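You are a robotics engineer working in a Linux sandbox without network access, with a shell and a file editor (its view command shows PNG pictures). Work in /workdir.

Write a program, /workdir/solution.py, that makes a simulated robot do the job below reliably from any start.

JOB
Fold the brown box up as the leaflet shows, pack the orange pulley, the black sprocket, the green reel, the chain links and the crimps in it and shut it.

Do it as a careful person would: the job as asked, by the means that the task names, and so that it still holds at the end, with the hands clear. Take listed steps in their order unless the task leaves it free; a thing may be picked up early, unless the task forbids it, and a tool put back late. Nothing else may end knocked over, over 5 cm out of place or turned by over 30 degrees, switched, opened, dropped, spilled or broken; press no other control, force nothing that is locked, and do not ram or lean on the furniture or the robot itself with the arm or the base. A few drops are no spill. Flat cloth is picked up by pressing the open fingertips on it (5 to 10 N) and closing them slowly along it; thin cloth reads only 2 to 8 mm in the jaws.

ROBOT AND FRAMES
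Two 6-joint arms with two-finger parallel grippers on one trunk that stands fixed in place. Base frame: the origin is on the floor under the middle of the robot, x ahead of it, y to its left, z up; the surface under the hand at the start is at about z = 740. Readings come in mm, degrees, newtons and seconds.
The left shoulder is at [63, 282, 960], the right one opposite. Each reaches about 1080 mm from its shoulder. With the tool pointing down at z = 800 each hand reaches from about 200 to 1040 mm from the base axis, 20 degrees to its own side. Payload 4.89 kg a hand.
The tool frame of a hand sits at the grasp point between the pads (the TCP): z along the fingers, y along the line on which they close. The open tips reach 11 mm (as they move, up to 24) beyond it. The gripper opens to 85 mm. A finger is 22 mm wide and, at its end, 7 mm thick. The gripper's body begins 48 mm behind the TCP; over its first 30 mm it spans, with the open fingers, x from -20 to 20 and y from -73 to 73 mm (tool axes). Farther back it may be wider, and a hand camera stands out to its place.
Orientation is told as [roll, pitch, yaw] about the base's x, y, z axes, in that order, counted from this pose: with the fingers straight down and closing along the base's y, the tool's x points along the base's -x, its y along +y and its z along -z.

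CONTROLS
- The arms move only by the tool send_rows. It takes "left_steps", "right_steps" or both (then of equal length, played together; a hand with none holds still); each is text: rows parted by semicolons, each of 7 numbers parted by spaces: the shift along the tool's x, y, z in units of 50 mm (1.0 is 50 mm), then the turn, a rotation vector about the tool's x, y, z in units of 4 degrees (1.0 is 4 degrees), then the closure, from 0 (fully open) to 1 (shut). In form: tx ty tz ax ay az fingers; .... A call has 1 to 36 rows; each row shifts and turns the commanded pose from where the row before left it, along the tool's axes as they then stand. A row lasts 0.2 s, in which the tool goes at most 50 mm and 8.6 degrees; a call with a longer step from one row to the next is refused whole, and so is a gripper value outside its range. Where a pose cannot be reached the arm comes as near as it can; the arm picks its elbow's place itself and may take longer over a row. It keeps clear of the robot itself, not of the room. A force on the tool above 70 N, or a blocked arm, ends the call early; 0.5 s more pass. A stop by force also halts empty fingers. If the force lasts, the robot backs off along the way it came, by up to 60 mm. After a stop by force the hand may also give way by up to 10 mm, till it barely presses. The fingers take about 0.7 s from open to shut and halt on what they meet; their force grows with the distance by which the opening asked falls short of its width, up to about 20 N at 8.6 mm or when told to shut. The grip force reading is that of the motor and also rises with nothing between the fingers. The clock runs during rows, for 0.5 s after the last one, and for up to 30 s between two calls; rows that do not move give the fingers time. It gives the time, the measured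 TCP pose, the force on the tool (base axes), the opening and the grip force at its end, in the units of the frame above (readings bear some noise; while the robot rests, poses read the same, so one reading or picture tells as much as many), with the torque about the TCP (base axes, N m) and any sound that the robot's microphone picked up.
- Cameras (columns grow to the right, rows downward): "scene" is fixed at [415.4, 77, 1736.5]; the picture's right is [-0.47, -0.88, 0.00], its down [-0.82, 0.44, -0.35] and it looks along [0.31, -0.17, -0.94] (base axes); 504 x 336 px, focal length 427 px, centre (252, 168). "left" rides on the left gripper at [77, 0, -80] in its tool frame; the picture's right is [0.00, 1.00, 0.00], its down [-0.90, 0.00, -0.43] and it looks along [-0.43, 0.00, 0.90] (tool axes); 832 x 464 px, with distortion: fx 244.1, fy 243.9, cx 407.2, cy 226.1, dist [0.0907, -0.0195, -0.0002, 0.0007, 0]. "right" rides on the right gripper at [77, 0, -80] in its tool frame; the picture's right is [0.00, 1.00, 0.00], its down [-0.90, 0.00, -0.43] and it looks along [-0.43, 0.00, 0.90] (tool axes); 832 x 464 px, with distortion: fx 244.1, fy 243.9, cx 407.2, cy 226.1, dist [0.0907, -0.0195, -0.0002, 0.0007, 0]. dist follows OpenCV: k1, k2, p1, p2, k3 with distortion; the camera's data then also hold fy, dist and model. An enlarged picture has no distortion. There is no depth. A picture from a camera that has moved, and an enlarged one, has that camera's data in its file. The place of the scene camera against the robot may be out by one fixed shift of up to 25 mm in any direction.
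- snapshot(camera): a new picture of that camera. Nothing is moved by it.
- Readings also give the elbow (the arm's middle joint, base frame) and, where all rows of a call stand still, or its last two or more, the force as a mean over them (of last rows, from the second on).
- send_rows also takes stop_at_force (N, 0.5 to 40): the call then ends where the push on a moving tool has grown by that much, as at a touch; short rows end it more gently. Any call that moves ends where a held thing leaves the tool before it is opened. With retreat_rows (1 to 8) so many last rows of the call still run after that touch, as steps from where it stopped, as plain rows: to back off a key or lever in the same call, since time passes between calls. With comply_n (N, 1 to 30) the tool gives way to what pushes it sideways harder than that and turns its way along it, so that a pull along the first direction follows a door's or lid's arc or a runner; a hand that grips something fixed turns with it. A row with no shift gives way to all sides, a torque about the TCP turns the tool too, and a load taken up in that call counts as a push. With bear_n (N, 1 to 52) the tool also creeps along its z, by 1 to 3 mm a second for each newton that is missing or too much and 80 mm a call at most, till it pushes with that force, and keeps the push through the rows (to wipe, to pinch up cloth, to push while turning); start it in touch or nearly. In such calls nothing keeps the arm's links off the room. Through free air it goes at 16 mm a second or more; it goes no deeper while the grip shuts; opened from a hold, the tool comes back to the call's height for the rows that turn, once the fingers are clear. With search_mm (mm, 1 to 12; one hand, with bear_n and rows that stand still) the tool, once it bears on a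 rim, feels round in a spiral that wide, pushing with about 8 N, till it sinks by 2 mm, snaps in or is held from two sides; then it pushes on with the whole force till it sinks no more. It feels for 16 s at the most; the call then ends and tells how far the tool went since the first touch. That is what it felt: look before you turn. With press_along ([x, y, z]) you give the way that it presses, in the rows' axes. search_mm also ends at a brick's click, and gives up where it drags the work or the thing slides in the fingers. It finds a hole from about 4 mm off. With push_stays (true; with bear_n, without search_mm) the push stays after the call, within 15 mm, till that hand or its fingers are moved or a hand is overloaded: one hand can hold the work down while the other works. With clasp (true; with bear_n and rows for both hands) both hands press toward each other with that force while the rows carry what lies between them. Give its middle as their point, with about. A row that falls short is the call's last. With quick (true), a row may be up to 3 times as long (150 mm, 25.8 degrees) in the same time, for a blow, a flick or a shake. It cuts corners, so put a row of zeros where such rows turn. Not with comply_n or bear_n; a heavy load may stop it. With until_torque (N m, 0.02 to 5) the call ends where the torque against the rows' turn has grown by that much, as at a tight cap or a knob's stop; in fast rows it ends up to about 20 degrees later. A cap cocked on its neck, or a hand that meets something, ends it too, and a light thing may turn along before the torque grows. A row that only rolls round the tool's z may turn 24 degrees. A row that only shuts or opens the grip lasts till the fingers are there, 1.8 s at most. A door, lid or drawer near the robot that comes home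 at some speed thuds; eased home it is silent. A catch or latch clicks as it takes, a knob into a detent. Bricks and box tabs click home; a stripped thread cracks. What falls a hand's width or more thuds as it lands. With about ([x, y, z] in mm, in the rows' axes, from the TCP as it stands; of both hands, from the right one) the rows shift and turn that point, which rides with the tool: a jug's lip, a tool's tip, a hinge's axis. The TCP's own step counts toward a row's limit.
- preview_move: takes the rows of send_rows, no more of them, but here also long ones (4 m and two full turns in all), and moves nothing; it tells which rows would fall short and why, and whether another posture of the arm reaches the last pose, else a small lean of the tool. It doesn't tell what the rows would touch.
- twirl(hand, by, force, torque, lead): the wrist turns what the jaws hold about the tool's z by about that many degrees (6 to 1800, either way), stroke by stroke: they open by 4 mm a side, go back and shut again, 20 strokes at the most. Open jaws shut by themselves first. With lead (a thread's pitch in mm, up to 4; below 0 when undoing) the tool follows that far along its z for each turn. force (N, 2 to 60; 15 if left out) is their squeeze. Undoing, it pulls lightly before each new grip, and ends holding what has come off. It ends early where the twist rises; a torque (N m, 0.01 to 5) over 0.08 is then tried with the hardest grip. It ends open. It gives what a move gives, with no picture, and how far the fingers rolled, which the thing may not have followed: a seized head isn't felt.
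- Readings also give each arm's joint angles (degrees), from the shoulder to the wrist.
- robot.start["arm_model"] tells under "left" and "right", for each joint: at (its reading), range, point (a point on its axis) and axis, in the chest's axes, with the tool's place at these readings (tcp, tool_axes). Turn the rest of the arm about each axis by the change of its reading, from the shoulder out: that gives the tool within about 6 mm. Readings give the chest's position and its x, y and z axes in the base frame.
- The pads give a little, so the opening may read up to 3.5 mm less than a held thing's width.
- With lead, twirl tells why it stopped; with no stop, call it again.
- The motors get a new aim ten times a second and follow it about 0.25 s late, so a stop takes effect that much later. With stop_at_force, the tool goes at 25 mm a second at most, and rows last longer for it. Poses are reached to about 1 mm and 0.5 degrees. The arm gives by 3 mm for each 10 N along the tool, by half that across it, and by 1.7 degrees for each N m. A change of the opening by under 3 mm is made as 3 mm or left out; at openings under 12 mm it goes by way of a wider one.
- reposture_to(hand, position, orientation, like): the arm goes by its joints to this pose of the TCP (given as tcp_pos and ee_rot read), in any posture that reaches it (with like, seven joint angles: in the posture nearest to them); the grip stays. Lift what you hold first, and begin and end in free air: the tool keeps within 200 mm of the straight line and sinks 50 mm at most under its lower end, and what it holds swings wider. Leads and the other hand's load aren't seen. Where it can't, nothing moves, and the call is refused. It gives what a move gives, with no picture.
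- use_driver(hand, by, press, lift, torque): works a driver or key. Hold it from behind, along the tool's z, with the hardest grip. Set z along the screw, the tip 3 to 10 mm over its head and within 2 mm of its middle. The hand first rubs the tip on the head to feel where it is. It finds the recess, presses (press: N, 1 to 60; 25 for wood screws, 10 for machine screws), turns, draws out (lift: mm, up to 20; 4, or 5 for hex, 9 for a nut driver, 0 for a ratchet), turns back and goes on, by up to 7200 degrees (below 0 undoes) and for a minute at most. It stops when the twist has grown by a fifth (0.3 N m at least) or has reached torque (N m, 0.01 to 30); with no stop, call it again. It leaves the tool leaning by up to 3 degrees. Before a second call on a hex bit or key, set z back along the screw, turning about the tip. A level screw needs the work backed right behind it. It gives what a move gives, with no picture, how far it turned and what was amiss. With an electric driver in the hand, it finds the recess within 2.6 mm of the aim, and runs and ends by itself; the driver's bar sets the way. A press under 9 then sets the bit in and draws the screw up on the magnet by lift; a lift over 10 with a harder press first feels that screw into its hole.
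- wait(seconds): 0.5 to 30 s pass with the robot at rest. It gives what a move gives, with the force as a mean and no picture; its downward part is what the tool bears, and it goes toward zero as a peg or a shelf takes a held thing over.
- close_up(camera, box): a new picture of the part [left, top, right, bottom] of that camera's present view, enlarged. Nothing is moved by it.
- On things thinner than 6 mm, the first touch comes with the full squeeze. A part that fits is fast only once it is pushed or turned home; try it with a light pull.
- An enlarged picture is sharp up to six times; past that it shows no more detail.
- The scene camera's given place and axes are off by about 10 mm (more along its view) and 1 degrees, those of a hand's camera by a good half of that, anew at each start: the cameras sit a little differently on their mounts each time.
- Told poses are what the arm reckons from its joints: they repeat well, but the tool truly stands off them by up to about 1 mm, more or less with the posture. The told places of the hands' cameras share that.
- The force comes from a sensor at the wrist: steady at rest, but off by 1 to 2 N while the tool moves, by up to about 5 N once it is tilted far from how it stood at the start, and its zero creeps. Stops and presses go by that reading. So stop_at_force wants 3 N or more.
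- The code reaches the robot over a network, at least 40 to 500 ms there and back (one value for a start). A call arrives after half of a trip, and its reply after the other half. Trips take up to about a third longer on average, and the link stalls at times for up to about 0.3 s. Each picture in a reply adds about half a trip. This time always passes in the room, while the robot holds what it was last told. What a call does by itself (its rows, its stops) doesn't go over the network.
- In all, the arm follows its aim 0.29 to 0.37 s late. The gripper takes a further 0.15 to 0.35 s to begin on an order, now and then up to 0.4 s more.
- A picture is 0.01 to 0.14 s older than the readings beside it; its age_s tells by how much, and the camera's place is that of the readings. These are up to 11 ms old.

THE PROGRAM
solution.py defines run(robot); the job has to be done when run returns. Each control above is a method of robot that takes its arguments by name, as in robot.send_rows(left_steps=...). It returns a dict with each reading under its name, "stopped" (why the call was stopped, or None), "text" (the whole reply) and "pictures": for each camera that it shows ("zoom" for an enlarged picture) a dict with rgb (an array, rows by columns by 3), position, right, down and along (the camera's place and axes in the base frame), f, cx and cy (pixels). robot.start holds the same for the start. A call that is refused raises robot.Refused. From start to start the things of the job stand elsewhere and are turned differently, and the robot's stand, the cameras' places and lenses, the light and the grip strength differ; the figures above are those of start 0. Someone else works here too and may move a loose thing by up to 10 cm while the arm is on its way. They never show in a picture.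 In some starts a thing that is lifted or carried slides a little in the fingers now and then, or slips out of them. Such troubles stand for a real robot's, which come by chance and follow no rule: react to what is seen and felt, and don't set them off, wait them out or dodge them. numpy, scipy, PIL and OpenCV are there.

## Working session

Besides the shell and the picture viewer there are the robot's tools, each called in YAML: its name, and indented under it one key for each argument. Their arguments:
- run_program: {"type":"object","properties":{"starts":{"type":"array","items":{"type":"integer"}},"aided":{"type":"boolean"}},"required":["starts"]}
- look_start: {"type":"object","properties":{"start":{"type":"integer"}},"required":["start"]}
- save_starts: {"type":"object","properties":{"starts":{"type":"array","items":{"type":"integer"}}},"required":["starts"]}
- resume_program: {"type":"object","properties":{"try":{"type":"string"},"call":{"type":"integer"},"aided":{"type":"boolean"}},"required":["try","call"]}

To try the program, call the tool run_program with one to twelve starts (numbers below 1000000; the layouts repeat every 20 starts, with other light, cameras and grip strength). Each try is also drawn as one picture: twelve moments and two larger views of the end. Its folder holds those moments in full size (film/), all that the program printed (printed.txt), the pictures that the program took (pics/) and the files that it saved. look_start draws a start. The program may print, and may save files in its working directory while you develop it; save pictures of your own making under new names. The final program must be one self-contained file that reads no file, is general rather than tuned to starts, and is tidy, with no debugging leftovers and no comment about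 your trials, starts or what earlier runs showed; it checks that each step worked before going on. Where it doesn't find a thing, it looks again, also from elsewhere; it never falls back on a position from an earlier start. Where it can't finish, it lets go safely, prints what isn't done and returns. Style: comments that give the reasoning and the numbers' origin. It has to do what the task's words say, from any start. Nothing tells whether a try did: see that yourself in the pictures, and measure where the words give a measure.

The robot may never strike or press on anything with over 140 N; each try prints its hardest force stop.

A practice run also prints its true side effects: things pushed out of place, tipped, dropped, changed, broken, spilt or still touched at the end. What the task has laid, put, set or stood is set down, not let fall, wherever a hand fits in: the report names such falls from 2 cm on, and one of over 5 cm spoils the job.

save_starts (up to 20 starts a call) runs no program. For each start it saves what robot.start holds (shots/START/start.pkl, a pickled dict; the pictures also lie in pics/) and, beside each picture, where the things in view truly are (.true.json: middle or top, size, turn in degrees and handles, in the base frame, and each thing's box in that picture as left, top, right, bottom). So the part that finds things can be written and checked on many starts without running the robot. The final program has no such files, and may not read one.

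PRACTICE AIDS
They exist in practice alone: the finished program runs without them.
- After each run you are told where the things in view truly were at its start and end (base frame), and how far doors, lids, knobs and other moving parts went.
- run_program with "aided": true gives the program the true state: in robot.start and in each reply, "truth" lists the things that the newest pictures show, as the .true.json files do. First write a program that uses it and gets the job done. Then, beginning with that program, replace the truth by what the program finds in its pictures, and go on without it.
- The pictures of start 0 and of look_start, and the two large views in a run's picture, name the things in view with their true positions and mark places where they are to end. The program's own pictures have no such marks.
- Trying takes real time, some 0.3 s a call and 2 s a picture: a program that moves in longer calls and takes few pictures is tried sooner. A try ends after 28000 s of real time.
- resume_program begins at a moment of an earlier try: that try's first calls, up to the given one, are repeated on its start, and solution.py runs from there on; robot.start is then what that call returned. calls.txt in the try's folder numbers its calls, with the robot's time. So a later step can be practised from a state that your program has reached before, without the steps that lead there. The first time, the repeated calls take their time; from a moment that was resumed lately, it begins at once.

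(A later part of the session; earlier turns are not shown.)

run_program:
  starts: [210,211,212,213,214,215,216,217,218,219]
  aided: false

```text
start 210: the program ran to its end; ended at 886 s after 356 calls; force stops 0; side effects: none; picture: runs/080_start210/film.png
truly, at the start (base frame, mm): brown box middle [714.0, -189.0, 741.0], turned 161.0 degrees; orange pulley middle [665.0, 170.0, 758.0], turned -90.0 degrees; brown box inside top [713.0, -191.0, 743.0], turned 161.0 degrees; black sprocket middle [705.0, 90.0, 758.0], turned -90.0 degrees; green reel middle [750.0, 170.0, 759.0], turned -90.0 degrees; chain links middle [795.0, 90.0, 759.0], turned -90.0 degrees; crimps middle [840.0, 170.0, 759.0], turned -90.0 degrees; duster middle [824.0, 429.0, 760.0], its own corners [[754.0, 343.0, 741.0], [852.0, 386.0, 741.0], [919.0, 548.0, 758.0], [801.0, 362.0, 798.0]], 27% lying open; brown box back wall middle [678.0, -289.0, 741.0], turned to -0.0 degrees (shut 90.0, open 0.0); brown box right back ear middle [572.0, -251.0, 741.0], turned to 0.0 degrees (shut 90.0, open 0.0); brown box lid middle [645.0, -384.0, 741.0], turned to 0.0 degrees (shut 90.0, open 0.0); brown box left back ear middle [785.0, -326.0, 741.0], turned to 0.0 degrees (shut 90.0, open 0.0); brown box right side middle [607.0, -151.0, 741.0], turned to 0.0 degrees (shut 90.0, open 0.0); goods board middle [750.0, 130.0, 745.0], turned -90.0 degrees; brown box left side middle [820.0, -227.0, 741.0], turned to 0.0 degrees (shut 90.0, open 0.0); brown box right lid wing middle [547.0, -352.0, 741.0], turned to 0.0 degrees (shut 90.0, open 0.0)
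truly, at the end (base frame, mm): brown box lid middle [636.0, -106.0, 786.0], turned to 92.1 degrees (shut 90.0, open 0.0); brown box wall top middle [635.0, -23.0, 790.0], turned to 81.1 degrees (shut 90.0, open 0.0); brown box right lid wing middle [551.0, -105.0, 768.0], turned to 87.8 degrees (shut 90.0, open 0.0); brown box right side middle [547.0, -103.0, 766.0], turned to 89.5 degrees (shut 90.0, open 0.0); brown box inner wall middle [635.0, -26.0, 767.0], turned to 97.9 degrees (shut 90.0, open 0.0); brown box lid flap middle [635.0, -30.0, 763.0], turned to 88.2 degrees (shut 90.0, open 0.0); brown box front wall middle [635.0, -19.0, 766.0], turned to 89.5 degrees (shut 90.0, open 0.0); brown box right back ear middle [576.0, -180.0, 766.0], turned to 91.9 degrees (shut 90.0, open 0.0); brown box back wall middle [638.0, -182.0, 766.0], turned to 90.4 degrees (shut 90.0, open 0.0); brown box left side middle [725.0, -99.0, 766.0], turned to 89.6 degrees (shut 90.0, open 0.0); goods board middle [750.0, 130.0, 745.0], turned -90.0 degrees; box leaflet middle [961.0, -199.0, 885.0], turned -89.0 degrees
truly, parts that move: brown box back wall turns from 90 (shut) to 0 (open) degrees: -0 at the start, -0.1 to 90.4 on the way, 90.4 at the end; brown box right back ear turns from 90 (shut) to 0 (open) degrees: 0 at the start, -9.4 to 172 on the way, 91.9 at the end; brown box lid turns from 90 (shut) to 0 (open) degrees: 0 at the start, -1.9 to 92.1 on the way, 92.1 at the end; brown box left back ear turns from 90 (shut) to 0 (open) degrees: 0 at the start, -8.4 to 172 on the way, 94.9 at the end; brown box right side turns from 90 (shut) to 0 (open) degrees: 0 at the start, -0.3 to 139 on the way, 89.5 at the end; brown box left side turns from 90 (shut)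 to 0 (open) degrees: 0 at the start, 0 to 138.5 on the way, 89.6 at the end; brown box right lid wing turns from 90 (shut) to 0 (open) degrees: 0 at the start, -0.9 to 112.2 on the way, 87.8 at the end; brown box left lid wing turns from 90 (shut) to 0 (open) degrees: 0 at the start, 0 to 147 on the way, 87.8 at the end
The box is folded, packed and shut.

start 211: the program ran to its end; ended at 980 s after 358 calls; force stops 0; side effects: none; picture: runs/080_start211/film.png
truly, at the start (base frame, mm): brown box middle [716.0, -173.0, 741.0], turned 179.0 degrees; orange pulley middle [665.0, 170.0, 758.0], turned -90.0 degrees; brown box inside top [716.0, -175.0, 743.0], turned 179.0 degrees; black sprocket middle [705.0, 90.0, 758.0], turned -90.0 degrees; green reel middle [750.0, 170.0, 759.0], turned -90.0 degrees; chain links middle [795.0, 90.0, 759.0], turned -90.0 degrees; crimps middle [840.0, 170.0, 759.0], turned -90.0 degrees; brown box right back ear middle [601.0, -276.0, 741.0], turned to 0.0 degrees (shut 90.0, open 0.0); brown box back wall middle [714.0, -279.0, 741.0], turned to -0.0 degrees (shut 90.0, open 0.0); duster middle [824.0, 429.0, 760.0], its own corners [[754.0, 343.0, 741.0], [852.0, 386.0, 741.0], [919.0, 548.0, 758.0], [801.0, 362.0, 798.0]], 27% lying open; brown box right lid wing middle [609.0, -381.0, 741.0], turned to 0.0 degrees (shut 90.0, open 0.0); brown box lid middle [712.0, -380.0, 741.0], turned to 0.0 degrees (shut 90.0, open 0.0); brown box right side middle [603.0, -171.0, 741.0], turned to 0.0 degrees (shut 90.0, open 0.0); goods board middle [750.0, 130.0, 745.0], turned -90.0 degrees; brown box left back ear middle [827.0, -281.0, 741.0], turned to 0.0 degrees (shut 90.0, open 0.0); brown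 box left lid wing middle [815.0, -385.0, 741.0], turned to 0.0 degrees (shut 90.0, open 0.0)
truly, at the end (base frame, mm): brown box lid middle [633.0, -107.0, 786.0], turned to 92.0 degrees (shut 90.0, open 0.0); brown box wall top middle [630.0, -24.0, 790.0], turned to 80.8 degrees (shut 90.0, open 0.0); brown box right lid wing middle [548.0, -108.0, 768.0], turned to 87.8 degrees (shut 90.0, open 0.0); brown box right side middle [544.0, -106.0, 766.0], turned to 89.6 degrees (shut 90.0, open 0.0); brown box inner wall middle [630.0, -27.0, 767.0], turned to 98.3 degrees (shut 90.0, open 0.0); brown box lid flap middle [630.0, -31.0, 763.0], turned to 88.3 degrees (shut 90.0, open 0.0); brown box front wall middle [630.0, -20.0, 766.0], turned to 89.5 degrees (shut 90.0, open 0.0); brown box right back ear middle [573.0, -181.0, 766.0], turned to 93.4 degrees (shut 90.0, open 0.0); brown box back wall middle [636.0, -183.0, 766.0], turned to 90.5 degrees (shut 90.0, open 0.0); brown box left side middle [722.0, -99.0, 766.0], turned to 89.6 degrees (shut 90.0, open 0.0); goods board middle [750.0, 130.0, 745.0], turned -90.0 degrees; box leaflet middle [970.0, -126.0, 885.0], turned -89.0 degrees
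truly, parts that move: brown box right back ear turns from 90 (shut) to 0 (open) degrees: 0 at the start, -10.3 to 172 on the way, 93.4 at the end; brown box back wall turns from 90 (shut) to 0 (open) degrees: -0 at the start, -0.1 to 90.5 on the way, 90.5 at the end; brown box right lid wing turns from 90 (shut) to 0 (open) degrees: 0 at the start, 0 to 113 on the way, 87.8 at the end; brown box lid turns from 90 (shut) to 0 (open) degrees: 0 at the start, -2.1 to 92 on the way, 92 at the end; brown box right side turns from 90 (shut) to 0 (open) degrees: 0 at the start, -0.3 to 139.5 on the way, 89.6 at the end; brown box left back ear turns from 90 (shut) to 0 (open) degrees: 0 at the start, -9.8 to 172 on the way, 93.6 at the end; brown box left lid wing turns from 90 (shut) to 0 (open) degrees: 0 at the start, 0 to 149.3 on the way, 88.6 at the end; brown box lid flap turns from 90 (shut) to 0 (open) degrees: 0 at the start, 0 to 143.9 on the way, 88.3 at the end
The box is folded, packed and shut.

start 212: the program ran to its end; ended at 910 s after 384 calls; force stops 0; side effects: none; picture: runs/080_start212/film.png
truly, at the start (base frame, mm): brown box middle [748.0, -197.0, 741.0], turned 170.0 degrees; orange pulley middle [665.0, 170.0, 758.0], turned -90.0 degrees; brown box inside top [748.0, -199.0, 743.0], turned 170.0 degrees; black sprocket middle [705.0, 90.0, 758.0], turned -90.0 degrees; green reel middle [750.0, 170.0, 759.0], turned -90.0 degrees; chain links middle [795.0, 90.0, 759.0], turned -90.0 degrees; crimps middle [840.0, 170.0, 759.0], turned -90.0 degrees; brown box right back ear middle [618.0, -280.0, 741.0], turned to 0.0 degrees (shut 90.0, open 0.0); brown box right side middle [637.0, -177.0, 741.0],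 turned to 0.0 degrees (shut 90.0, open 0.0); brown box right lid wing middle [609.0, -384.0, 741.0], turned to 0.0 degrees (shut 90.0, open 0.0); brown box back wall middle [729.0, -301.0, 741.0], turned to -0.0 degrees (shut 90.0, open 0.0); brown box right front ear middle [657.0, -71.0, 741.0], turned to -0.0 degrees (shut 90.0, open 0.0); brown box lid middle [711.0, -400.0, 741.0], turned to 0.0 degrees (shut 90.0, open 0.0); brown box front wall middle [767.0, -93.0, 741.0], turned to -0.0 degrees (shut 90.0, open 0.0); goods board middle [750.0, 130.0, 745.0], turned -90.0 degrees; brown box wall top middle [772.0, -66.0, 741.0], turned to -0.0 degrees (shut 90.0, open 0.0)
truly, at the end (base frame, mm): brown box lid middle [635.0, -106.0, 786.0], turned to 92.0 degrees (shut 90.0, open 0.0); brown box wall top middle [634.0, -23.0, 790.0], turned to 80.9 degrees (shut 90.0, open 0.0); brown box right lid wing middle [549.0, -105.0, 768.0], turned to 87.8 degrees (shut 90.0, open 0.0); brown box right side middle [545.0, -103.0, 766.0], turned to 89.6 degrees (shut 90.0, open 0.0); brown box inner wall middle [634.0, -27.0, 767.0], turned to 98.1 degrees (shut 90.0, open 0.0); brown box lid flap middle [634.0, -30.0, 763.0], turned to 88.3 degrees (shut 90.0, open 0.0); brown box front wall middle [634.0, -20.0, 766.0], turned to 89.5 degrees (shut 90.0, open 0.0); brown box right back ear middle [573.0, -178.0, 766.0], turned to 94.5 degrees (shut 90.0, open 0.0); brown box back wall middle [635.0, -183.0, 766.0], turned to 90.5 degrees (shut 90.0, open 0.0); brown box left side middle [724.0, -101.0, 766.0], turned to 89.5 degrees (shut 90.0, open 0.0); goods board middle [750.0, 130.0, 745.0], turned -90.0 degrees; box leaflet middle [964.0, -201.0, 885.0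], turned -93.0 degrees
truly, parts that move: brown box right back ear turns from 90 (shut) to 0 (open) degrees: 0 at the start, -10.4 to 172 on the way, 94.5 at the end; brown box right side turns from 90 (shut) to 0 (open) degrees: 0 at the start, -0.2 to 139.5 on the way, 89.6 at the end; brown box right lid wing turns from 90 (shut) to 0 (open) degrees: 0 at the start, -4.1 to 111.9 on the way, 87.8 at the end; brown box back wall turns from 90 (shut) to 0 (open) degrees: -0 at the start, -0.2 to 90.5 on the way, 90.5 at the end; brown box right front ear turns from 90 (shut) to 0 (open) degrees: -0 at the start, -10.4 to 163.5 on the way, 89.6 at the end; brown box lid turns from 90 (shut) to 0 (open) degrees: 0 at the start, -2.8 to 92 on the way, 92 at the end; brown box front wall turns from 90 (shut) to 0 (open) degrees: -0 at the start, -0 to 90.6 on the way, 89.5 at the end; brown box wall top turns from 90 (shut) to 0 (open) degrees: -0 at the start, -0 to 81.1 on the way, 80.9 at the end
The box is folded, packed and shut.

start 213: the program ran to its end; ended at 1031 s after 396 calls; force stops 0; side effects: none; picture: runs/080_start213/film.png
truly, at the start (base frame, mm): brown box middle [661.0, -192.0, 741.0], turned -173.0 degrees; orange pulley middle [615.0, 170.0, 758.0], turned -90.0 degrees; brown box inside top [661.0, -194.0, 743.0], turned -173.0 degrees; black sprocket middle [655.0, 90.0, 758.0], turned -90.0 degrees; green reel middle [700.0, 170.0, 759.0], turned -90.0 degrees; chain links middle [745.0, 90.0, 759.0], turned -90.0 degrees; crimps middle [790.0, 170.0, 759.0], turned -90.0 degrees; duster middle [774.0, 429.0, 760.0], its own corners [[704.0, 343.0, 741.0], [802.0, 386.0, 741.0], [869.0, 548.0, 758.0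], [751.0, 362.0, 798.0]], 27% lying open; brown box right side middle [549.0, -206.0, 741.0], turned to 0.0 degrees (shut 90.0, open 0.0); brown box right back ear middle [561.0, -310.0, 741.0], turned to 0.0 degrees (shut 90.0, open 0.0); brown box back wall middle [674.0, -297.0, 741.0], turned to -0.0 degrees (shut 90.0, open 0.0); brown box right front ear middle [536.0, -99.0, 741.0], turned to -0.0 degrees (shut 90.0, open 0.0); brown box front wall middle [649.0, -87.0, 741.0], turned to -0.0 degrees (shut 90.0, open 0.0); brown box wall top middle [646.0, -60.0, 741.0], turned to -0.0 degrees (shut 90.0, open 0.0); brown box left side middle [774.0, -179.0, 741.0], turned to 0.0 degrees (shut 90.0, open 0.0); brown box inner wall middle [642.0, -33.0, 741.0], turned to 0.0 degrees (shut 90.0, open 0.0)
truly, at the end (base frame, mm): brown box lid middle [585.0, -107.0, 786.0], turned to 91.9 degrees (shut 90.0, open 0.0); brown box wall top middle [582.0, -24.0, 790.0], turned to 80.4 degrees (shut 90.0, open 0.0); brown box right lid wing middle [500.0, -107.0, 768.0], turned to 87.8 degrees (shut 90.0, open 0.0); brown box right side middle [496.0, -105.0, 766.0], turned to 89.6 degrees (shut 90.0, open 0.0); brown box inner wall middle [583.0, -28.0, 767.0], turned to 98.7 degrees (shut 90.0, open 0.0); brown box lid flap middle [583.0, -31.0, 763.0], turned to 88.4 degrees (shut 90.0, open 0.0); brown box front wall middle [582.0, -21.0, 766.0], turned to 89.5 degrees (shut 90.0, open 0.0); brown box right back ear middle [525.0, -181.0, 766.0], turned to 92.9 degrees (shut 90.0, open 0.0); brown box back wall middle [587.0, -184.0, 766.0], turned to 90.5 degrees (shut 90.0, open 0.0); brown box left side middle [674.0, -100.0, 766.0], turned to 89.6 degrees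 (shut 90.0, open 0.0); goods board middle [700.0, 130.0, 745.0], turned -90.0 degrees; box leaflet middle [921.0, -172.0, 885.0], turned -89.0 degrees
truly, parts that move: brown box right side turns from 90 (shut) to 0 (open) degrees: 0 at the start, -0.1 to 139.6 on the way, 89.6 at the end; brown box right back ear turns from 90 (shut) to 0 (open) degrees: 0 at the start, -10.6 to 172 on the way, 92.9 at the end; brown box back wall turns from 90 (shut) to 0 (open) degrees: -0 at the start, -0.1 to 90.5 on the way, 90.5 at the end; brown box right front ear turns from 90 (shut) to 0 (open) degrees: -0 at the start, -10.7 to 164.5 on the way, 89.6 at the end; brown box front wall turns from 90 (shut) to 0 (open) degrees: -0 at the start, -0 to 90.6 on the way, 89.5 at the end; brown box wall top turns from 90 (shut) to 0 (open) degrees: -0 at the start, -0 to 80.5 on the way, 80.4 at the end; brown box left side turns from 90 (shut) to 0 (open) degrees: 0 at the start, 0 to 139.2 on the way, 89.6 at the end; brown box inner wall turns from 90 (shut) to 0 (open) degrees: 0 at the start, 0 to 124 on the way, 98.7 at the end
The box is folded, packed and shut.

start 214: the program ran to its end; ended at 945 s after 375 calls; force stops 0; side effects: none; picture: runs/080_start214/film.png
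truly, at the start (base frame, mm): brown box middle [738.0, -91.0, 741.0], turned 159.0 degrees; orange pulley middle [665.0, 270.0, 758.0], turned -90.0 degrees; brown box inside top [738.0, -92.0, 743.0], turned 159.0 degrees; black sprocket middle [705.0, 190.0, 758.0], turned -90.0 degrees; green reel middle [750.0, 270.0, 759.0], turned -90.0 degrees; chain links middle [795.0, 190.0, 759.0], turned -90.0 degrees; crimps middle [840.0, 270.0, 759.0], turned -90.0 degrees; brown box right back ear middle [595.0, -148.0, 741.0], turned to 0.0 degrees (shut 90.0, open 0.0); brown box right side middle [633.0, -50.0, 741.0], turned to 0.0 degrees (shut 90.0, open 0.0); brown box right lid wing middle [567.0, -249.0, 741.0], turned to 0.0 degrees (shut 90.0, open 0.0); brown box right front ear middle [672.0, 50.0, 741.0], turned to -0.0 degrees (shut 90.0, open 0.0); brown box back wall middle [700.0, -189.0, 741.0], turned to -0.0 degrees (shut 90.0, open 0.0); brown box lid middle [664.0, -283.0, 741.0], turned to 0.0 degrees (shut 90.0, open 0.0); brown box front wall middle [776.0, 8.0, 741.0], turned to -0.0 degrees (shut 90.0, open 0.0); goods board middle [750.0, 230.0, 745.0], turned -90.0 degrees; brown box wall top middle [786.0, 34.0, 741.0], turned to -0.0 degrees (shut 90.0, open 0.0)
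truly, at the end (base frame, mm): brown box lid middle [634.0, -3.0, 786.0], turned to 92.0 degrees (shut 90.0, open 0.0); brown box wall top middle [632.0, 80.0, 790.0], turned to 80.8 degrees (shut 90.0, open 0.0); brown box right lid wing middle [549.0, -3.0, 768.0], turned to 87.8 degrees (shut 90.0, open 0.0); brown box right side middle [545.0, -1.0, 766.0], turned to 89.6 degrees (shut 90.0, open 0.0); brown box inner wall middle [632.0, 76.0, 767.0], turned to 98.2 degrees (shut 90.0, open 0.0); brown box lid flap middle [632.0, 73.0, 763.0], turned to 88.4 degrees (shut 90.0, open 0.0); brown box front wall middle [632.0, 83.0, 766.0], turned to 89.5 degrees (shut 90.0, open 0.0); brown box right back ear middle [574.0, -77.0, 766.0], turned to 92.7 degrees (shut 90.0, open 0.0); brown box back wall middle [636.0, -80.0, 766.0], turned to 90.5 degrees (shut 90.0, open 0.0); brown box left side middle [723.0, 4.0, 766.0], turned to 89.5 degrees (shut 90.0, open 0.0); goods board middle [750.0, 230.0, 745.0], turned -90.0 degrees; box leaflet middle [978.0, -118.0, 885.0], turned -89.0 degrees
truly, parts that move: brown box right back ear turns from 90 (shut) to 0 (open) degrees: 0 at the start, -8.9 to 172 on the way, 92.7 at the end; brown box right side turns from 90 (shut) to 0 (open) degrees: 0 at the start, -0.4 to 138.8 on the way, 89.6 at the end; brown box right lid wing turns from 90 (shut) to 0 (open) degrees: 0 at the start, -0.6 to 111.4 on the way, 87.8 at the end; brown box right front ear turns from 90 (shut) to 0 (open) degrees: -0 at the start, -8.9 to 164.1 on the way, 89.6 at the end; brown box back wall turns from 90 (shut) to 0 (open) degrees: -0 at the start, -0.1 to 90.5 on the way, 90.5 at the end; brown box lid turns from 90 (shut) to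 0 (open) degrees: 0 at the start, -1.9 to 92 on the way, 92 at the end; brown box front wall turns from 90 (shut) to 0 (open) degrees: -0 at the start, -0 to 89.9 on the way, 89.5 at the end; brown box wall top turns from 90 (shut) to 0 (open) degrees: -0 at the start, -0 to 97.7 on the way, 80.8 at the end
The box is folded, packed and shut.

start 215: the program ran to its end; ended at 926 s after 358 calls; force stops 0; side effects: none; picture: runs/080_start215/film.png
truly, at the start (base frame, mm): brown box middle [686.0, -177.0, 741.0], turned -172.0 degrees; orange pulley middle [615.0, 170.0, 758.0], turned -90.0 degrees; brown box inside top [686.0, -179.0, 743.0], turned -172.0 degrees; black sprocket middle [655.0, 90.0, 758.0], turned -90.0 degrees; green reel middle [700.0, 170.0, 759.0], turned -90.0 degrees; chain links middle [745.0, 90.0, 759.0], turned -90.0 degrees; crimps middle [790.0, 170.0, 759.0], turned -90.0 degrees; brown box lid middle [715.0, -381.0, 741.0], turned to 0.0 degrees (shut 90.0, open 0.0); brown box back wall middle [701.0, -282.0, 741.0], turned to -0.0 degrees (shut 90.0, open 0.0); brown box right lid wing middle [613.0, -399.0, 741.0], turned to 0.0 degrees (shut 90.0, open 0.0); brown box right back ear middle [589.0, -297.0, 741.0], turned to 0.0 degrees (shut 90.0, open 0.0); brown box left lid wing middle [817.0, -370.0, 741.0], turned to 0.0 degrees (shut 90.0, open 0.0); brown box lid flap middle [728.0, -476.0, 741.0], turned to 0.0 degrees (shut 90.0, open 0.0); brown box left back ear middle [812.0, -265.0, 741.0], turned to 0.0 degrees (shut 90.0, open 0.0); goods board middle [700.0, 130.0, 745.0], turned -90.0 degrees; brown box right side middle [574.0, -193.0, 741.0], turned to 0.0 degrees (shut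 90.0, open 0.0)
truly, at the end (base frame, mm): brown box inside top [586.0, -102.0, 743.0], turned -178.0 degrees; brown box lid middle [586.0, -105.0, 786.0], turned to 92.2 degrees (shut 90.0, open 0.0); brown box wall top middle [584.0, -21.0, 790.0], turned to 80.6 degrees (shut 90.0, open 0.0); brown box right lid wing middle [501.0, -105.0, 768.0], turned to 87.8 degrees (shut 90.0, open 0.0); brown box right side middle [497.0, -102.0, 766.0], turned to 89.6 degrees (shut 90.0, open 0.0); brown box inner wall middle [584.0, -25.0, 767.0], turned to 98.4 degrees (shut 90.0, open 0.0); brown box lid flap middle [584.0, -29.0, 763.0], turned to 88.1 degrees (shut 90.0, open 0.0); brown box front wall middle [584.0, -18.0, 766.0], turned to 89.5 degrees (shut 90.0, open 0.0); brown box right back ear middle [526.0, -179.0, 766.0], turned to 92.5 degrees (shut 90.0, open 0.0); brown box back wall middle [588.0, -181.0, 766.0], turned to 90.3 degrees (shut 90.0, open 0.0); brown box left side middle [675.0, -97.0, 766.0], turned to 89.5 degrees (shut 90.0, open 0.0); goods board middle [700.0, 130.0, 745.0], turned -90.0 degrees; box leaflet middle [914.0, -101.0, 885.0], turned -90.0 degrees
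truly, parts that move: brown box lid turns from 90 (shut) to 0 (open) degrees: 0 at the start, -2 to 92.2 on the way, 92.2 at the end; brown box back wall turns from 90 (shut) to 0 (open) degrees: -0 at the start, -0.1 to 90.3 on the way, 90.3 at the end; brown box right lid wing turns from 90 (shut) to 0 (open) degrees: 0 at the start, 0 to 108 on the way, 87.8 at the end; brown box right back ear turns from 90 (shut) to 0 (open) degrees: 0 at the start, -10.3 to 172 on the way, 92.5 at the end; brown box left lid wing turns from 90 (shut) to 0 (open) degrees: 0 at the start, 0 to 148.5 on the way, 88 at the end; brown box lid flap turns from 90 (shut) to 0 (open) degrees: 0 at the start, 0 to 142 on the way, 88.1 at the end; brown box left back ear turns from 90 (shut) to 0 (open) degrees: 0 at the start, -10.6 to 172 on the way, 92.1 at the end; brown box right side turns from 90 (shut) to 0 (open) degrees: 0 at the start, -0.9 to 139.4 on the way, 89.6 at the end
The box is folded, packed and shut.

start 216: the program ran to its end; ended at 977 s after 368 calls; force stops 0; side effects: none; picture: runs/080_start216/film.png
truly, at the start (base frame, mm): brown box middle [625.0, -151.0, 741.0], turned -170.0 degrees; orange pulley middle [565.0, 220.0, 758.0], turned -90.0 degrees; brown box inside top [625.0, -152.0, 743.0], turned -170.0 degrees; black sprocket middle [605.0, 140.0, 758.0], turned -90.0 degrees; green reel middle [650.0, 220.0, 759.0], turned -90.0 degrees; chain links middle [695.0, 140.0, 759.0], turned -90.0 degrees; crimps middle [740.0, 220.0, 759.0], turned -90.0 degrees; brown box right side middle [513.0, -170.0, 741.0], turned to 0.0 degrees (shut 90.0, open 0.0); brown box right back ear middle [531.0, -273.0, 741.0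], turned to 0.0 degrees (shut 90.0, open 0.0); brown box right front ear middle [495.0, -64.0, 741.0], turned to -0.0 degrees (shut 90.0, open 0.0); brown box back wall middle [643.0, -255.0, 741.0], turned to -0.0 degrees (shut 90.0, open 0.0); duster middle [724.0, 479.0, 760.0], its own corners [[654.0, 393.0, 741.0], [752.0, 436.0, 741.0], [819.0, 598.0, 758.0], [701.0, 412.0, 798.0]], 27% lying open; brown box front wall middle [607.0, -46.0, 741.0], turned to -0.0 degrees (shut 90.0, open 0.0); brown box right lid wing middle [559.0, -374.0, 741.0], turned to 0.0 degrees (shut 90.0, open 0.0); goods board middle [650.0, 180.0, 745.0], turned -90.0 degrees; brown box wall top middle [602.0, -19.0, 741.0], turned to -0.0 degrees (shut 90.0, open 0.0)
truly, at the end (base frame, mm): brown box lid middle [535.0, -58.0, 786.0], turned to 91.9 degrees (shut 90.0, open 0.0); brown box wall top middle [532.0, 25.0, 790.0], turned to 80.5 degrees (shut 90.0, open 0.0); brown box right lid wing middle [450.0, -59.0, 768.0], turned to 87.8 degrees (shut 90.0, open 0.0); brown box right side middle [446.0, -57.0, 766.0], turned to 89.7 degrees (shut 90.0, open 0.0); brown box inner wall middle [532.0, 21.0, 767.0], turned to 98.5 degrees (shut 90.0, open 0.0); brown box lid flap middle [533.0, 18.0, 763.0], turned to 88.4 degrees (shut 90.0, open 0.0); brown box front wall middle [532.0, 28.0, 766.0], turned to 89.5 degrees (shut 90.0, open 0.0); brown box right back ear middle [475.0, -131.0, 766.0], turned to 96.3 degrees (shut 90.0, open 0.0); brown box back wall middle [538.0, -135.0, 766.0], turned to 90.5 degrees (shut 90.0, open 0.0); brown box left side middle [624.0, -50.0, 766.0], turned to 89.6 degrees (shut 90.0, open 0.0); goods board middle [650.0, 180.0, 745.0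], turned -90.0 degrees; box leaflet middle [875.0, -150.0, 885.0], turned -91.0 degrees
truly, parts that move: brown box right side turns from 90 (shut) to 0 (open) degrees: 0 at the start, -0.2 to 139.9 on the way, 89.7 at the end; brown box right back ear turns from 90 (shut) to 0 (open) degrees: 0 at the start, -11.3 to 172 on the way, 96.3 at the end; brown box right front ear turns from 90 (shut) to 0 (open) degrees: -0 at the start, -11.3 to 165.7 on the way, 89.6 at the end; brown box back wall turns from 90 (shut) to 0 (open) degrees: -0 at the start, -0.1 to 90.5 on the way, 90.5 at the end; brown box front wall turns from 90 (shut) to 0 (open) degrees: -0 at the start, -0 to 90.7 on the way, 89.5 at the end; brown box right lid wing turns from 90 (shut) to 0 (open) degrees: 0 at the start, 0 to 111.6 on the way, 87.8 at the end; brown box wall top turns from 90 (shut) to 0 (open) degrees: -0 at the start, -0 to 80.6 on the way, 80.5 at the end; brown box lid turns from 90 (shut) to 0 (open) degrees: 0 at the start, -1.6 to 91.9 on the way, 91.9 at the end
The box is folded, packed and shut.

start 217: the program ran to its end; ended at 927 s after 384 calls; force stops 0; side effects: none; picture: runs/080_start217/film.png
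truly, at the start (base frame, mm): brown box middle [713.0, -193.0, 741.0], turned 169.0 degrees; orange pulley middle [665.0, 170.0, 758.0], turned -90.0 degrees; brown box inside top [712.0, -195.0, 743.0], turned 169.0 degrees; black sprocket middle [705.0, 90.0, 758.0], turned -90.0 degrees; green reel middle [750.0, 170.0, 759.0], turned -90.0 degrees; chain links middle [795.0, 90.0, 759.0], turned -90.0 degrees; crimps middle [840.0, 170.0, 759.0], turned -90.0 degrees; brown box right back ear middle [582.0, -275.0, 741.0], turned to 0.0 degrees (shut 90.0, open 0.0); brown box back wall middle [692.0, -297.0, 741.0], turned to -0.0 degrees (shut 90.0, open 0.0); brown box right side middle [602.0, -171.0, 741.0], turned to 0.0 degrees (shut 90.0, open 0.0); brown box right lid wing middle [572.0, -379.0, 741.0], turned to 0.0 degrees (shut 90.0, open 0.0); brown box lid middle [673.0, -395.0, 741.0], turned to 0.0 degrees (shut 90.0, open 0.0); brown box left back ear middle [803.0, -318.0, 741.0], turned to 0.0 degrees (shut 90.0, open 0.0); duster middle [824.0, 429.0, 760.0], its own corners [[754.0, 343.0, 741.0], [852.0, 386.0, 741.0], [919.0, 548.0, 758.0], [801.0, 362.0, 798.0]], 27% lying open; brown box left side middle [824.0, -214.0, 741.0], turned to 0.0 degrees (shut 90.0, open 0.0); brown box right front ear middle [622.0, -66.0, 741.0], turned to -0.0 degrees (shut 90.0, open 0.0)
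truly, at the end (base frame, mm): brown box middle [633.0, -102.0, 741.0], turned -179.0 degrees; orange pulley middle [682.0, -126.0, 751.0], turned -89.0 degrees; brown box inside top [633.0, -103.0, 743.0], turned -179.0 degrees; black sprocket middle [585.0, -125.0, 751.0], turned -90.0 degrees; green reel middle [634.0, -140.0, 752.0], turned -105.0 degrees; chain links middle [662.0, -70.0, 752.0], turned -89.0 degrees; crimps middle [690.0, 8.0, 749.0], turned -24.0 degrees; brown box wall top middle [633.0, -23.0, 790.0], turned to 80.6 degrees (shut 90.0, open 0.0); brown box lid flap middle [636.0, -309.0, 901.0], turned to 85.0 degrees (shut 90.0, open 0.0); brown box inner wall middle [633.0, -27.0, 767.0], turned to 98.4 degrees (shut 90.0, open 0.0); brown box left side middle [723.0, -101.0, 766.0], turned to 88.9 degrees (shut 90.0, open 0.0); brown box front wall middle [633.0, -20.0, 766.0], turned to 89.5 degrees (shut 90.0, open 0.0); brown box right lid wing middle [543.0, -262.0, 844.0], turned to 65.6 degrees (shut 90.0, open 0.0); brown box right front ear middle [572.0, -24.0, 766.0], turned to 89.6 degrees (shut 90.0, open 0.0); brown box left back ear middle [697.0, -178.0, 766.0], turned to 92.5 degrees (shut 90.0, open 0.0); brown box left lid wing middle [721.0, -258.0, 845.0], turned to 87.2 degrees (shut 90.0, open 0.0)
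truly, parts that move: brown box right back ear turns from 90 (shut) to 0 (open) degrees: 0 at the start, -12.2 to 172 on the way, 93.1 at the end; brown box back wall turns from 90 (shut) to 0 (open) degrees: -0 at the start, -0.1 to 42.6 on the way, 42.5 at the end; brown box right side turns from 90 (shut) to 0 (open) degrees: 0 at the start, -0.2 to 140.4 on the way, 89.1 at the end; brown box right lid wing turns from 90 (shut) to 0 (open) degrees: 0 at the start, -3.5 to 112.3 on the way, 65.6 at the end; brown box lid turns from 90 (shut) to 0 (open) degrees: 0 at the start, -1.9 to 16.9 on the way, 4.7 at the end; brown box left back ear turns from 90 (shut) to 0 (open) degrees: 0 at the start, -9.8 to 172 on the way, 92.5 at the end; brown box left side turns from 90 (shut) to 0 (open) degrees: 0 at the start, 0 to 139.2 on the way, 88.9 at the end; brown box right front ear turns from 90 (shut) to 0 (open) degrees: -0 at the start, -12.2 to 163.7 on the way, 89.6 at the end
Stopped: the crimps cannot be packed. Not done: pack, shut lid.

start 218: the program ran to its end; ended at 929 s after 379 calls; force stops 0; side effects: none; picture: runs/080_start218/film.png
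truly, at the start (base frame, mm): brown box middle [754.0, -194.0, 741.0], turned -177.0 degrees; orange pulley middle [665.0, 170.0, 758.0], turned -90.0 degrees; brown box inside top [754.0, -195.0, 743.0], turned -177.0 degrees; black sprocket middle [705.0, 90.0, 758.0], turned -90.0 degrees; green reel middle [750.0, 170.0, 759.0], turned -90.0 degrees; chain links middle [795.0, 90.0, 759.0], turned -90.0 degrees; crimps middle [840.0, 170.0, 759.0], turned -90.0 degrees; brown box right side middle [641.0, -200.0, 741.0], turned to 0.0 degrees (shut 90.0, open 0.0); brown box right back ear middle [647.0, -305.0, 741.0], turned to 0.0 degrees (shut 90.0, open 0.0); brown box right front ear middle [636.0, -92.0, 741.0], turned to -0.0 degrees (shut 90.0, open 0.0); brown box back wall middle [760.0, -299.0, 741.0], turned to -0.0 degrees (shut 90.0, open 0.0); brown box front wall middle [749.0, -88.0, 741.0], turned to -0.0 degrees (shut 90.0, open 0.0); brown box right lid wing middle [663.0, -408.0, 741.0], turned to 0.0 degrees (shut 90.0, open 0.0); brown box wall top middle [747.0, -61.0, 741.0], turned to -0.0 degrees (shut 90.0, open 0.0); brown box inner wall middle [746.0, -34.0, 741.0], turned to 0.0 degrees (shut 90.0, open 0.0); brown box lid middle [765.0, -400.0, 741.0], turned to 0.0 degrees (shut 90.0, open 0.0)
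truly, at the end (base frame, mm): brown box lid middle [635.0, -102.0, 786.0], turned to 92.0 degrees (shut 90.0, open 0.0); brown box wall top middle [632.0, -18.0, 790.0], turned to 80.5 degrees (shut 90.0, open 0.0); brown box right lid wing middle [550.0, -102.0, 768.0], turned to 87.8 degrees (shut 90.0, open 0.0); brown box right side middle [546.0, -100.0, 766.0], turned to 89.7 degrees (shut 90.0, open 0.0); brown box inner wall middle [632.0, -22.0, 767.0], turned to 98.5 degrees (shut 90.0, open 0.0); brown box lid flap middle [632.0, -26.0, 763.0], turned to 88.4 degrees (shut 90.0, open 0.0); brown box front wall middle [632.0, -15.0, 766.0], turned to 89.5 degrees (shut 90.0, open 0.0); brown box right back ear middle [575.0, -174.0, 766.0], turned to 96.2 degrees (shut 90.0, open 0.0); brown box back wall middle [637.0, -178.0, 766.0], turned to 90.5 degrees (shut 90.0, open 0.0); brown box left side middle [724.0, -94.0, 766.0], turned to 89.6 degrees (shut 90.0, open 0.0); goods board middle [750.0, 130.0, 745.0], turned -90.0 degrees; box leaflet middle [972.0, -132.0, 885.0], turned -88.0 degrees
truly, parts that move: brown box right side turns from 90 (shut) to 0 (open) degrees: 0 at the start, -0.1 to 139.6 on the way, 89.7 at the end; brown box right back ear turns from 90 (shut) to 0 (open) degrees: 0 at the start, -10.5 to 172 on the way, 96.2 at the end; brown box right front ear turns from 90 (shut) to 0 (open) degrees: -0 at the start, -10.6 to 165.4 on the way, 89.6 at the end; brown box back wall turns from 90 (shut) to 0 (open) degrees: -0 at the start, -0.1 to 90.5 on the way, 90.5 at the end; brown box front wall turns from 90 (shut) to 0 (open) degrees: -0 at the start, -0 to 90.6 on the way, 89.5 at the end; brown box right lid wing turns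 from 90 (shut) to 0 (open) degrees: 0 at the start, 0 to 112.4 on the way, 87.8 at the end; brown box wall top turns from 90 (shut) to 0 (open) degrees: -0 at the start, -0 to 80.7 on the way, 80.5 at the end; brown box inner wall turns from 90 (shut) to 0 (open) degrees: 0 at the start, 0 to 123.6 on the way, 98.5 at the end
The box is folded, packed and shut.

start 219: the program ran to its end; ended at 896 s after 367 calls; force stops 0; side effects: none; picture: runs/080_start219/film.png
truly, at the start (base frame, mm): brown box middle [721.0, -186.0, 741.0], turned 167.0 degrees; orange pulley middle [665.0, 170.0, 758.0], turned -90.0 degrees; brown box inside top [721.0, -188.0, 743.0], turned 167.0 degrees; black sprocket middle [705.0, 90.0, 758.0], turned -90.0 degrees; green reel middle [750.0, 170.0, 759.0], turned -90.0 degrees; chain links middle [795.0, 90.0, 759.0], turned -90.0 degrees; crimps middle [840.0, 170.0, 759.0], turned -90.0 degrees; brown box back wall middle [697.0, -289.0, 741.0], turned to -0.0 degrees (shut 90.0, open 0.0); brown box right back ear middle [587.0, -263.0, 741.0], turned to 0.0 degrees (shut 90.0, open 0.0); brown box left back ear middle [807.0, -314.0, 741.0], turned to 0.0 degrees (shut 90.0, open 0.0); brown box lid middle [674.0, -387.0, 741.0], turned to 0.0 degrees (shut 90.0, open 0.0); brown box right side middle [611.0, -161.0, 741.0], turned to 0.0 degrees (shut 90.0, open 0.0); goods board middle [750.0, 130.0, 745.0], turned -90.0 degrees; brown box left side middle [831.0, -212.0, 741.0], turned to 0.0 degrees (shut 90.0, open 0.0); brown box right lid wing middle [573.0, -367.0, 741.0], turned to 0.0 degrees (shut 90.0, open 0.0); brown box left lid wing middle [774.0, -414.0, 741.0], turned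 to 0.0 degrees (shut 90.0, open 0.0)
truly, at the end (base frame, mm): brown box lid middle [635.0, -106.0, 786.0], turned to 91.9 degrees (shut 90.0, open 0.0); brown box wall top middle [634.0, -23.0, 790.0], turned to 80.6 degrees (shut 90.0, open 0.0); brown box right lid wing middle [550.0, -104.0, 768.0], turned to 87.8 degrees (shut 90.0, open 0.0); brown box right side middle [546.0, -102.0, 766.0], turned to 89.6 degrees (shut 90.0, open 0.0); brown box inner wall middle [634.0, -27.0, 767.0], turned to 98.5 degrees (shut 90.0, open 0.0); brown box lid flap middle [634.0, -30.0, 763.0], turned to 88.4 degrees (shut 90.0, open 0.0); brown box front wall middle [634.0, -20.0, 766.0], turned to 89.5 degrees (shut 90.0, open 0.0); brown box right back ear middle [573.0, -178.0, 766.0], turned to 93.8 degrees (shut 90.0, open 0.0); brown box back wall middle [635.0, -183.0, 766.0], turned to 90.6 degrees (shut 90.0, open 0.0); brown box left side middle [724.0, -101.0, 766.0], turned to 89.5 degrees (shut 90.0, open 0.0); goods board middle [750.0, 130.0, 745.0], turned -90.0 degrees; box leaflet middle [967.0, -143.0, 885.0], turned -89.0 degrees
truly, parts that move: brown box back wall turns from 90 (shut) to 0 (open) degrees: -0 at the start, -0.1 to 90.6 on the way, 90.6 at the end; brown box right back ear turns from 90 (shut) to 0 (open) degrees: 0 at the start, -8.8 to 172 on the way, 93.8 at the end; brown box left back ear turns from 90 (shut) to 0 (open) degrees: 0 at the start, -9.9 to 172 on the way, 92.6 at the end; brown box lid turns from 90 (shut) to 0 (open) degrees: 0 at the start, -1 to 91.9 on the way, 91.9 at the end; brown box right side turns from 90 (shut) to 0 (open) degrees: 0 at the start, -0.2 to 138.8 on the way, 89.6 at the end; brown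 box left side turns from 90 (shut) to 0 (open) degrees: 0 at the start, 0 to 139.3 on the way, 89.5 at the end; brown box right lid wing turns from 90 (shut) to 0 (open) degrees: 0 at the start, -3.3 to 111.8 on the way, 87.8 at the end; brown box left lid wing turns from 90 (shut) to 0 (open) degrees: 0 at the start, 0 to 147.2 on the way, 87.8 at the end
The box is folded, packed and shut.
```

```bash
cd /workdir && ls && ls runs | tail -30 && ls runs/080_start217 && cat runs/080_start217/printed.txt && wc -l src/*.py solution.py
```

```text
dev
pics
runs
shots
solution.py
src
src_v1
src_v2
src_v3
start0
071_start75
072_start64
073_start200
073_start201
073_start202
073_start203
073_start204
073_start205
073_start206
073_start207
073_start208
073_start209
079_start1001
079_start1029
079_start1033
079_start1060
079_start1062
079_start17
079_start206
079_start5
080_start210
080_start211
080_start212
080_start213
080_start214
080_start215
080_start216
080_start217
080_start218
080_start219
calls.txt
film
film.png
pics
printed.txt
solution.py
Stopped: the crimps cannot be packed. Not done: pack, shut lid.
    94 src/a_geometry.py
    97 src/b_blank.py
   295 src/c_vision.py
   201 src/c_x_parts.py
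   152 src/d_hands.py
   767 src/e_job.py
    15 src/g_run.py
  1621 solution.py
  3242 total
```

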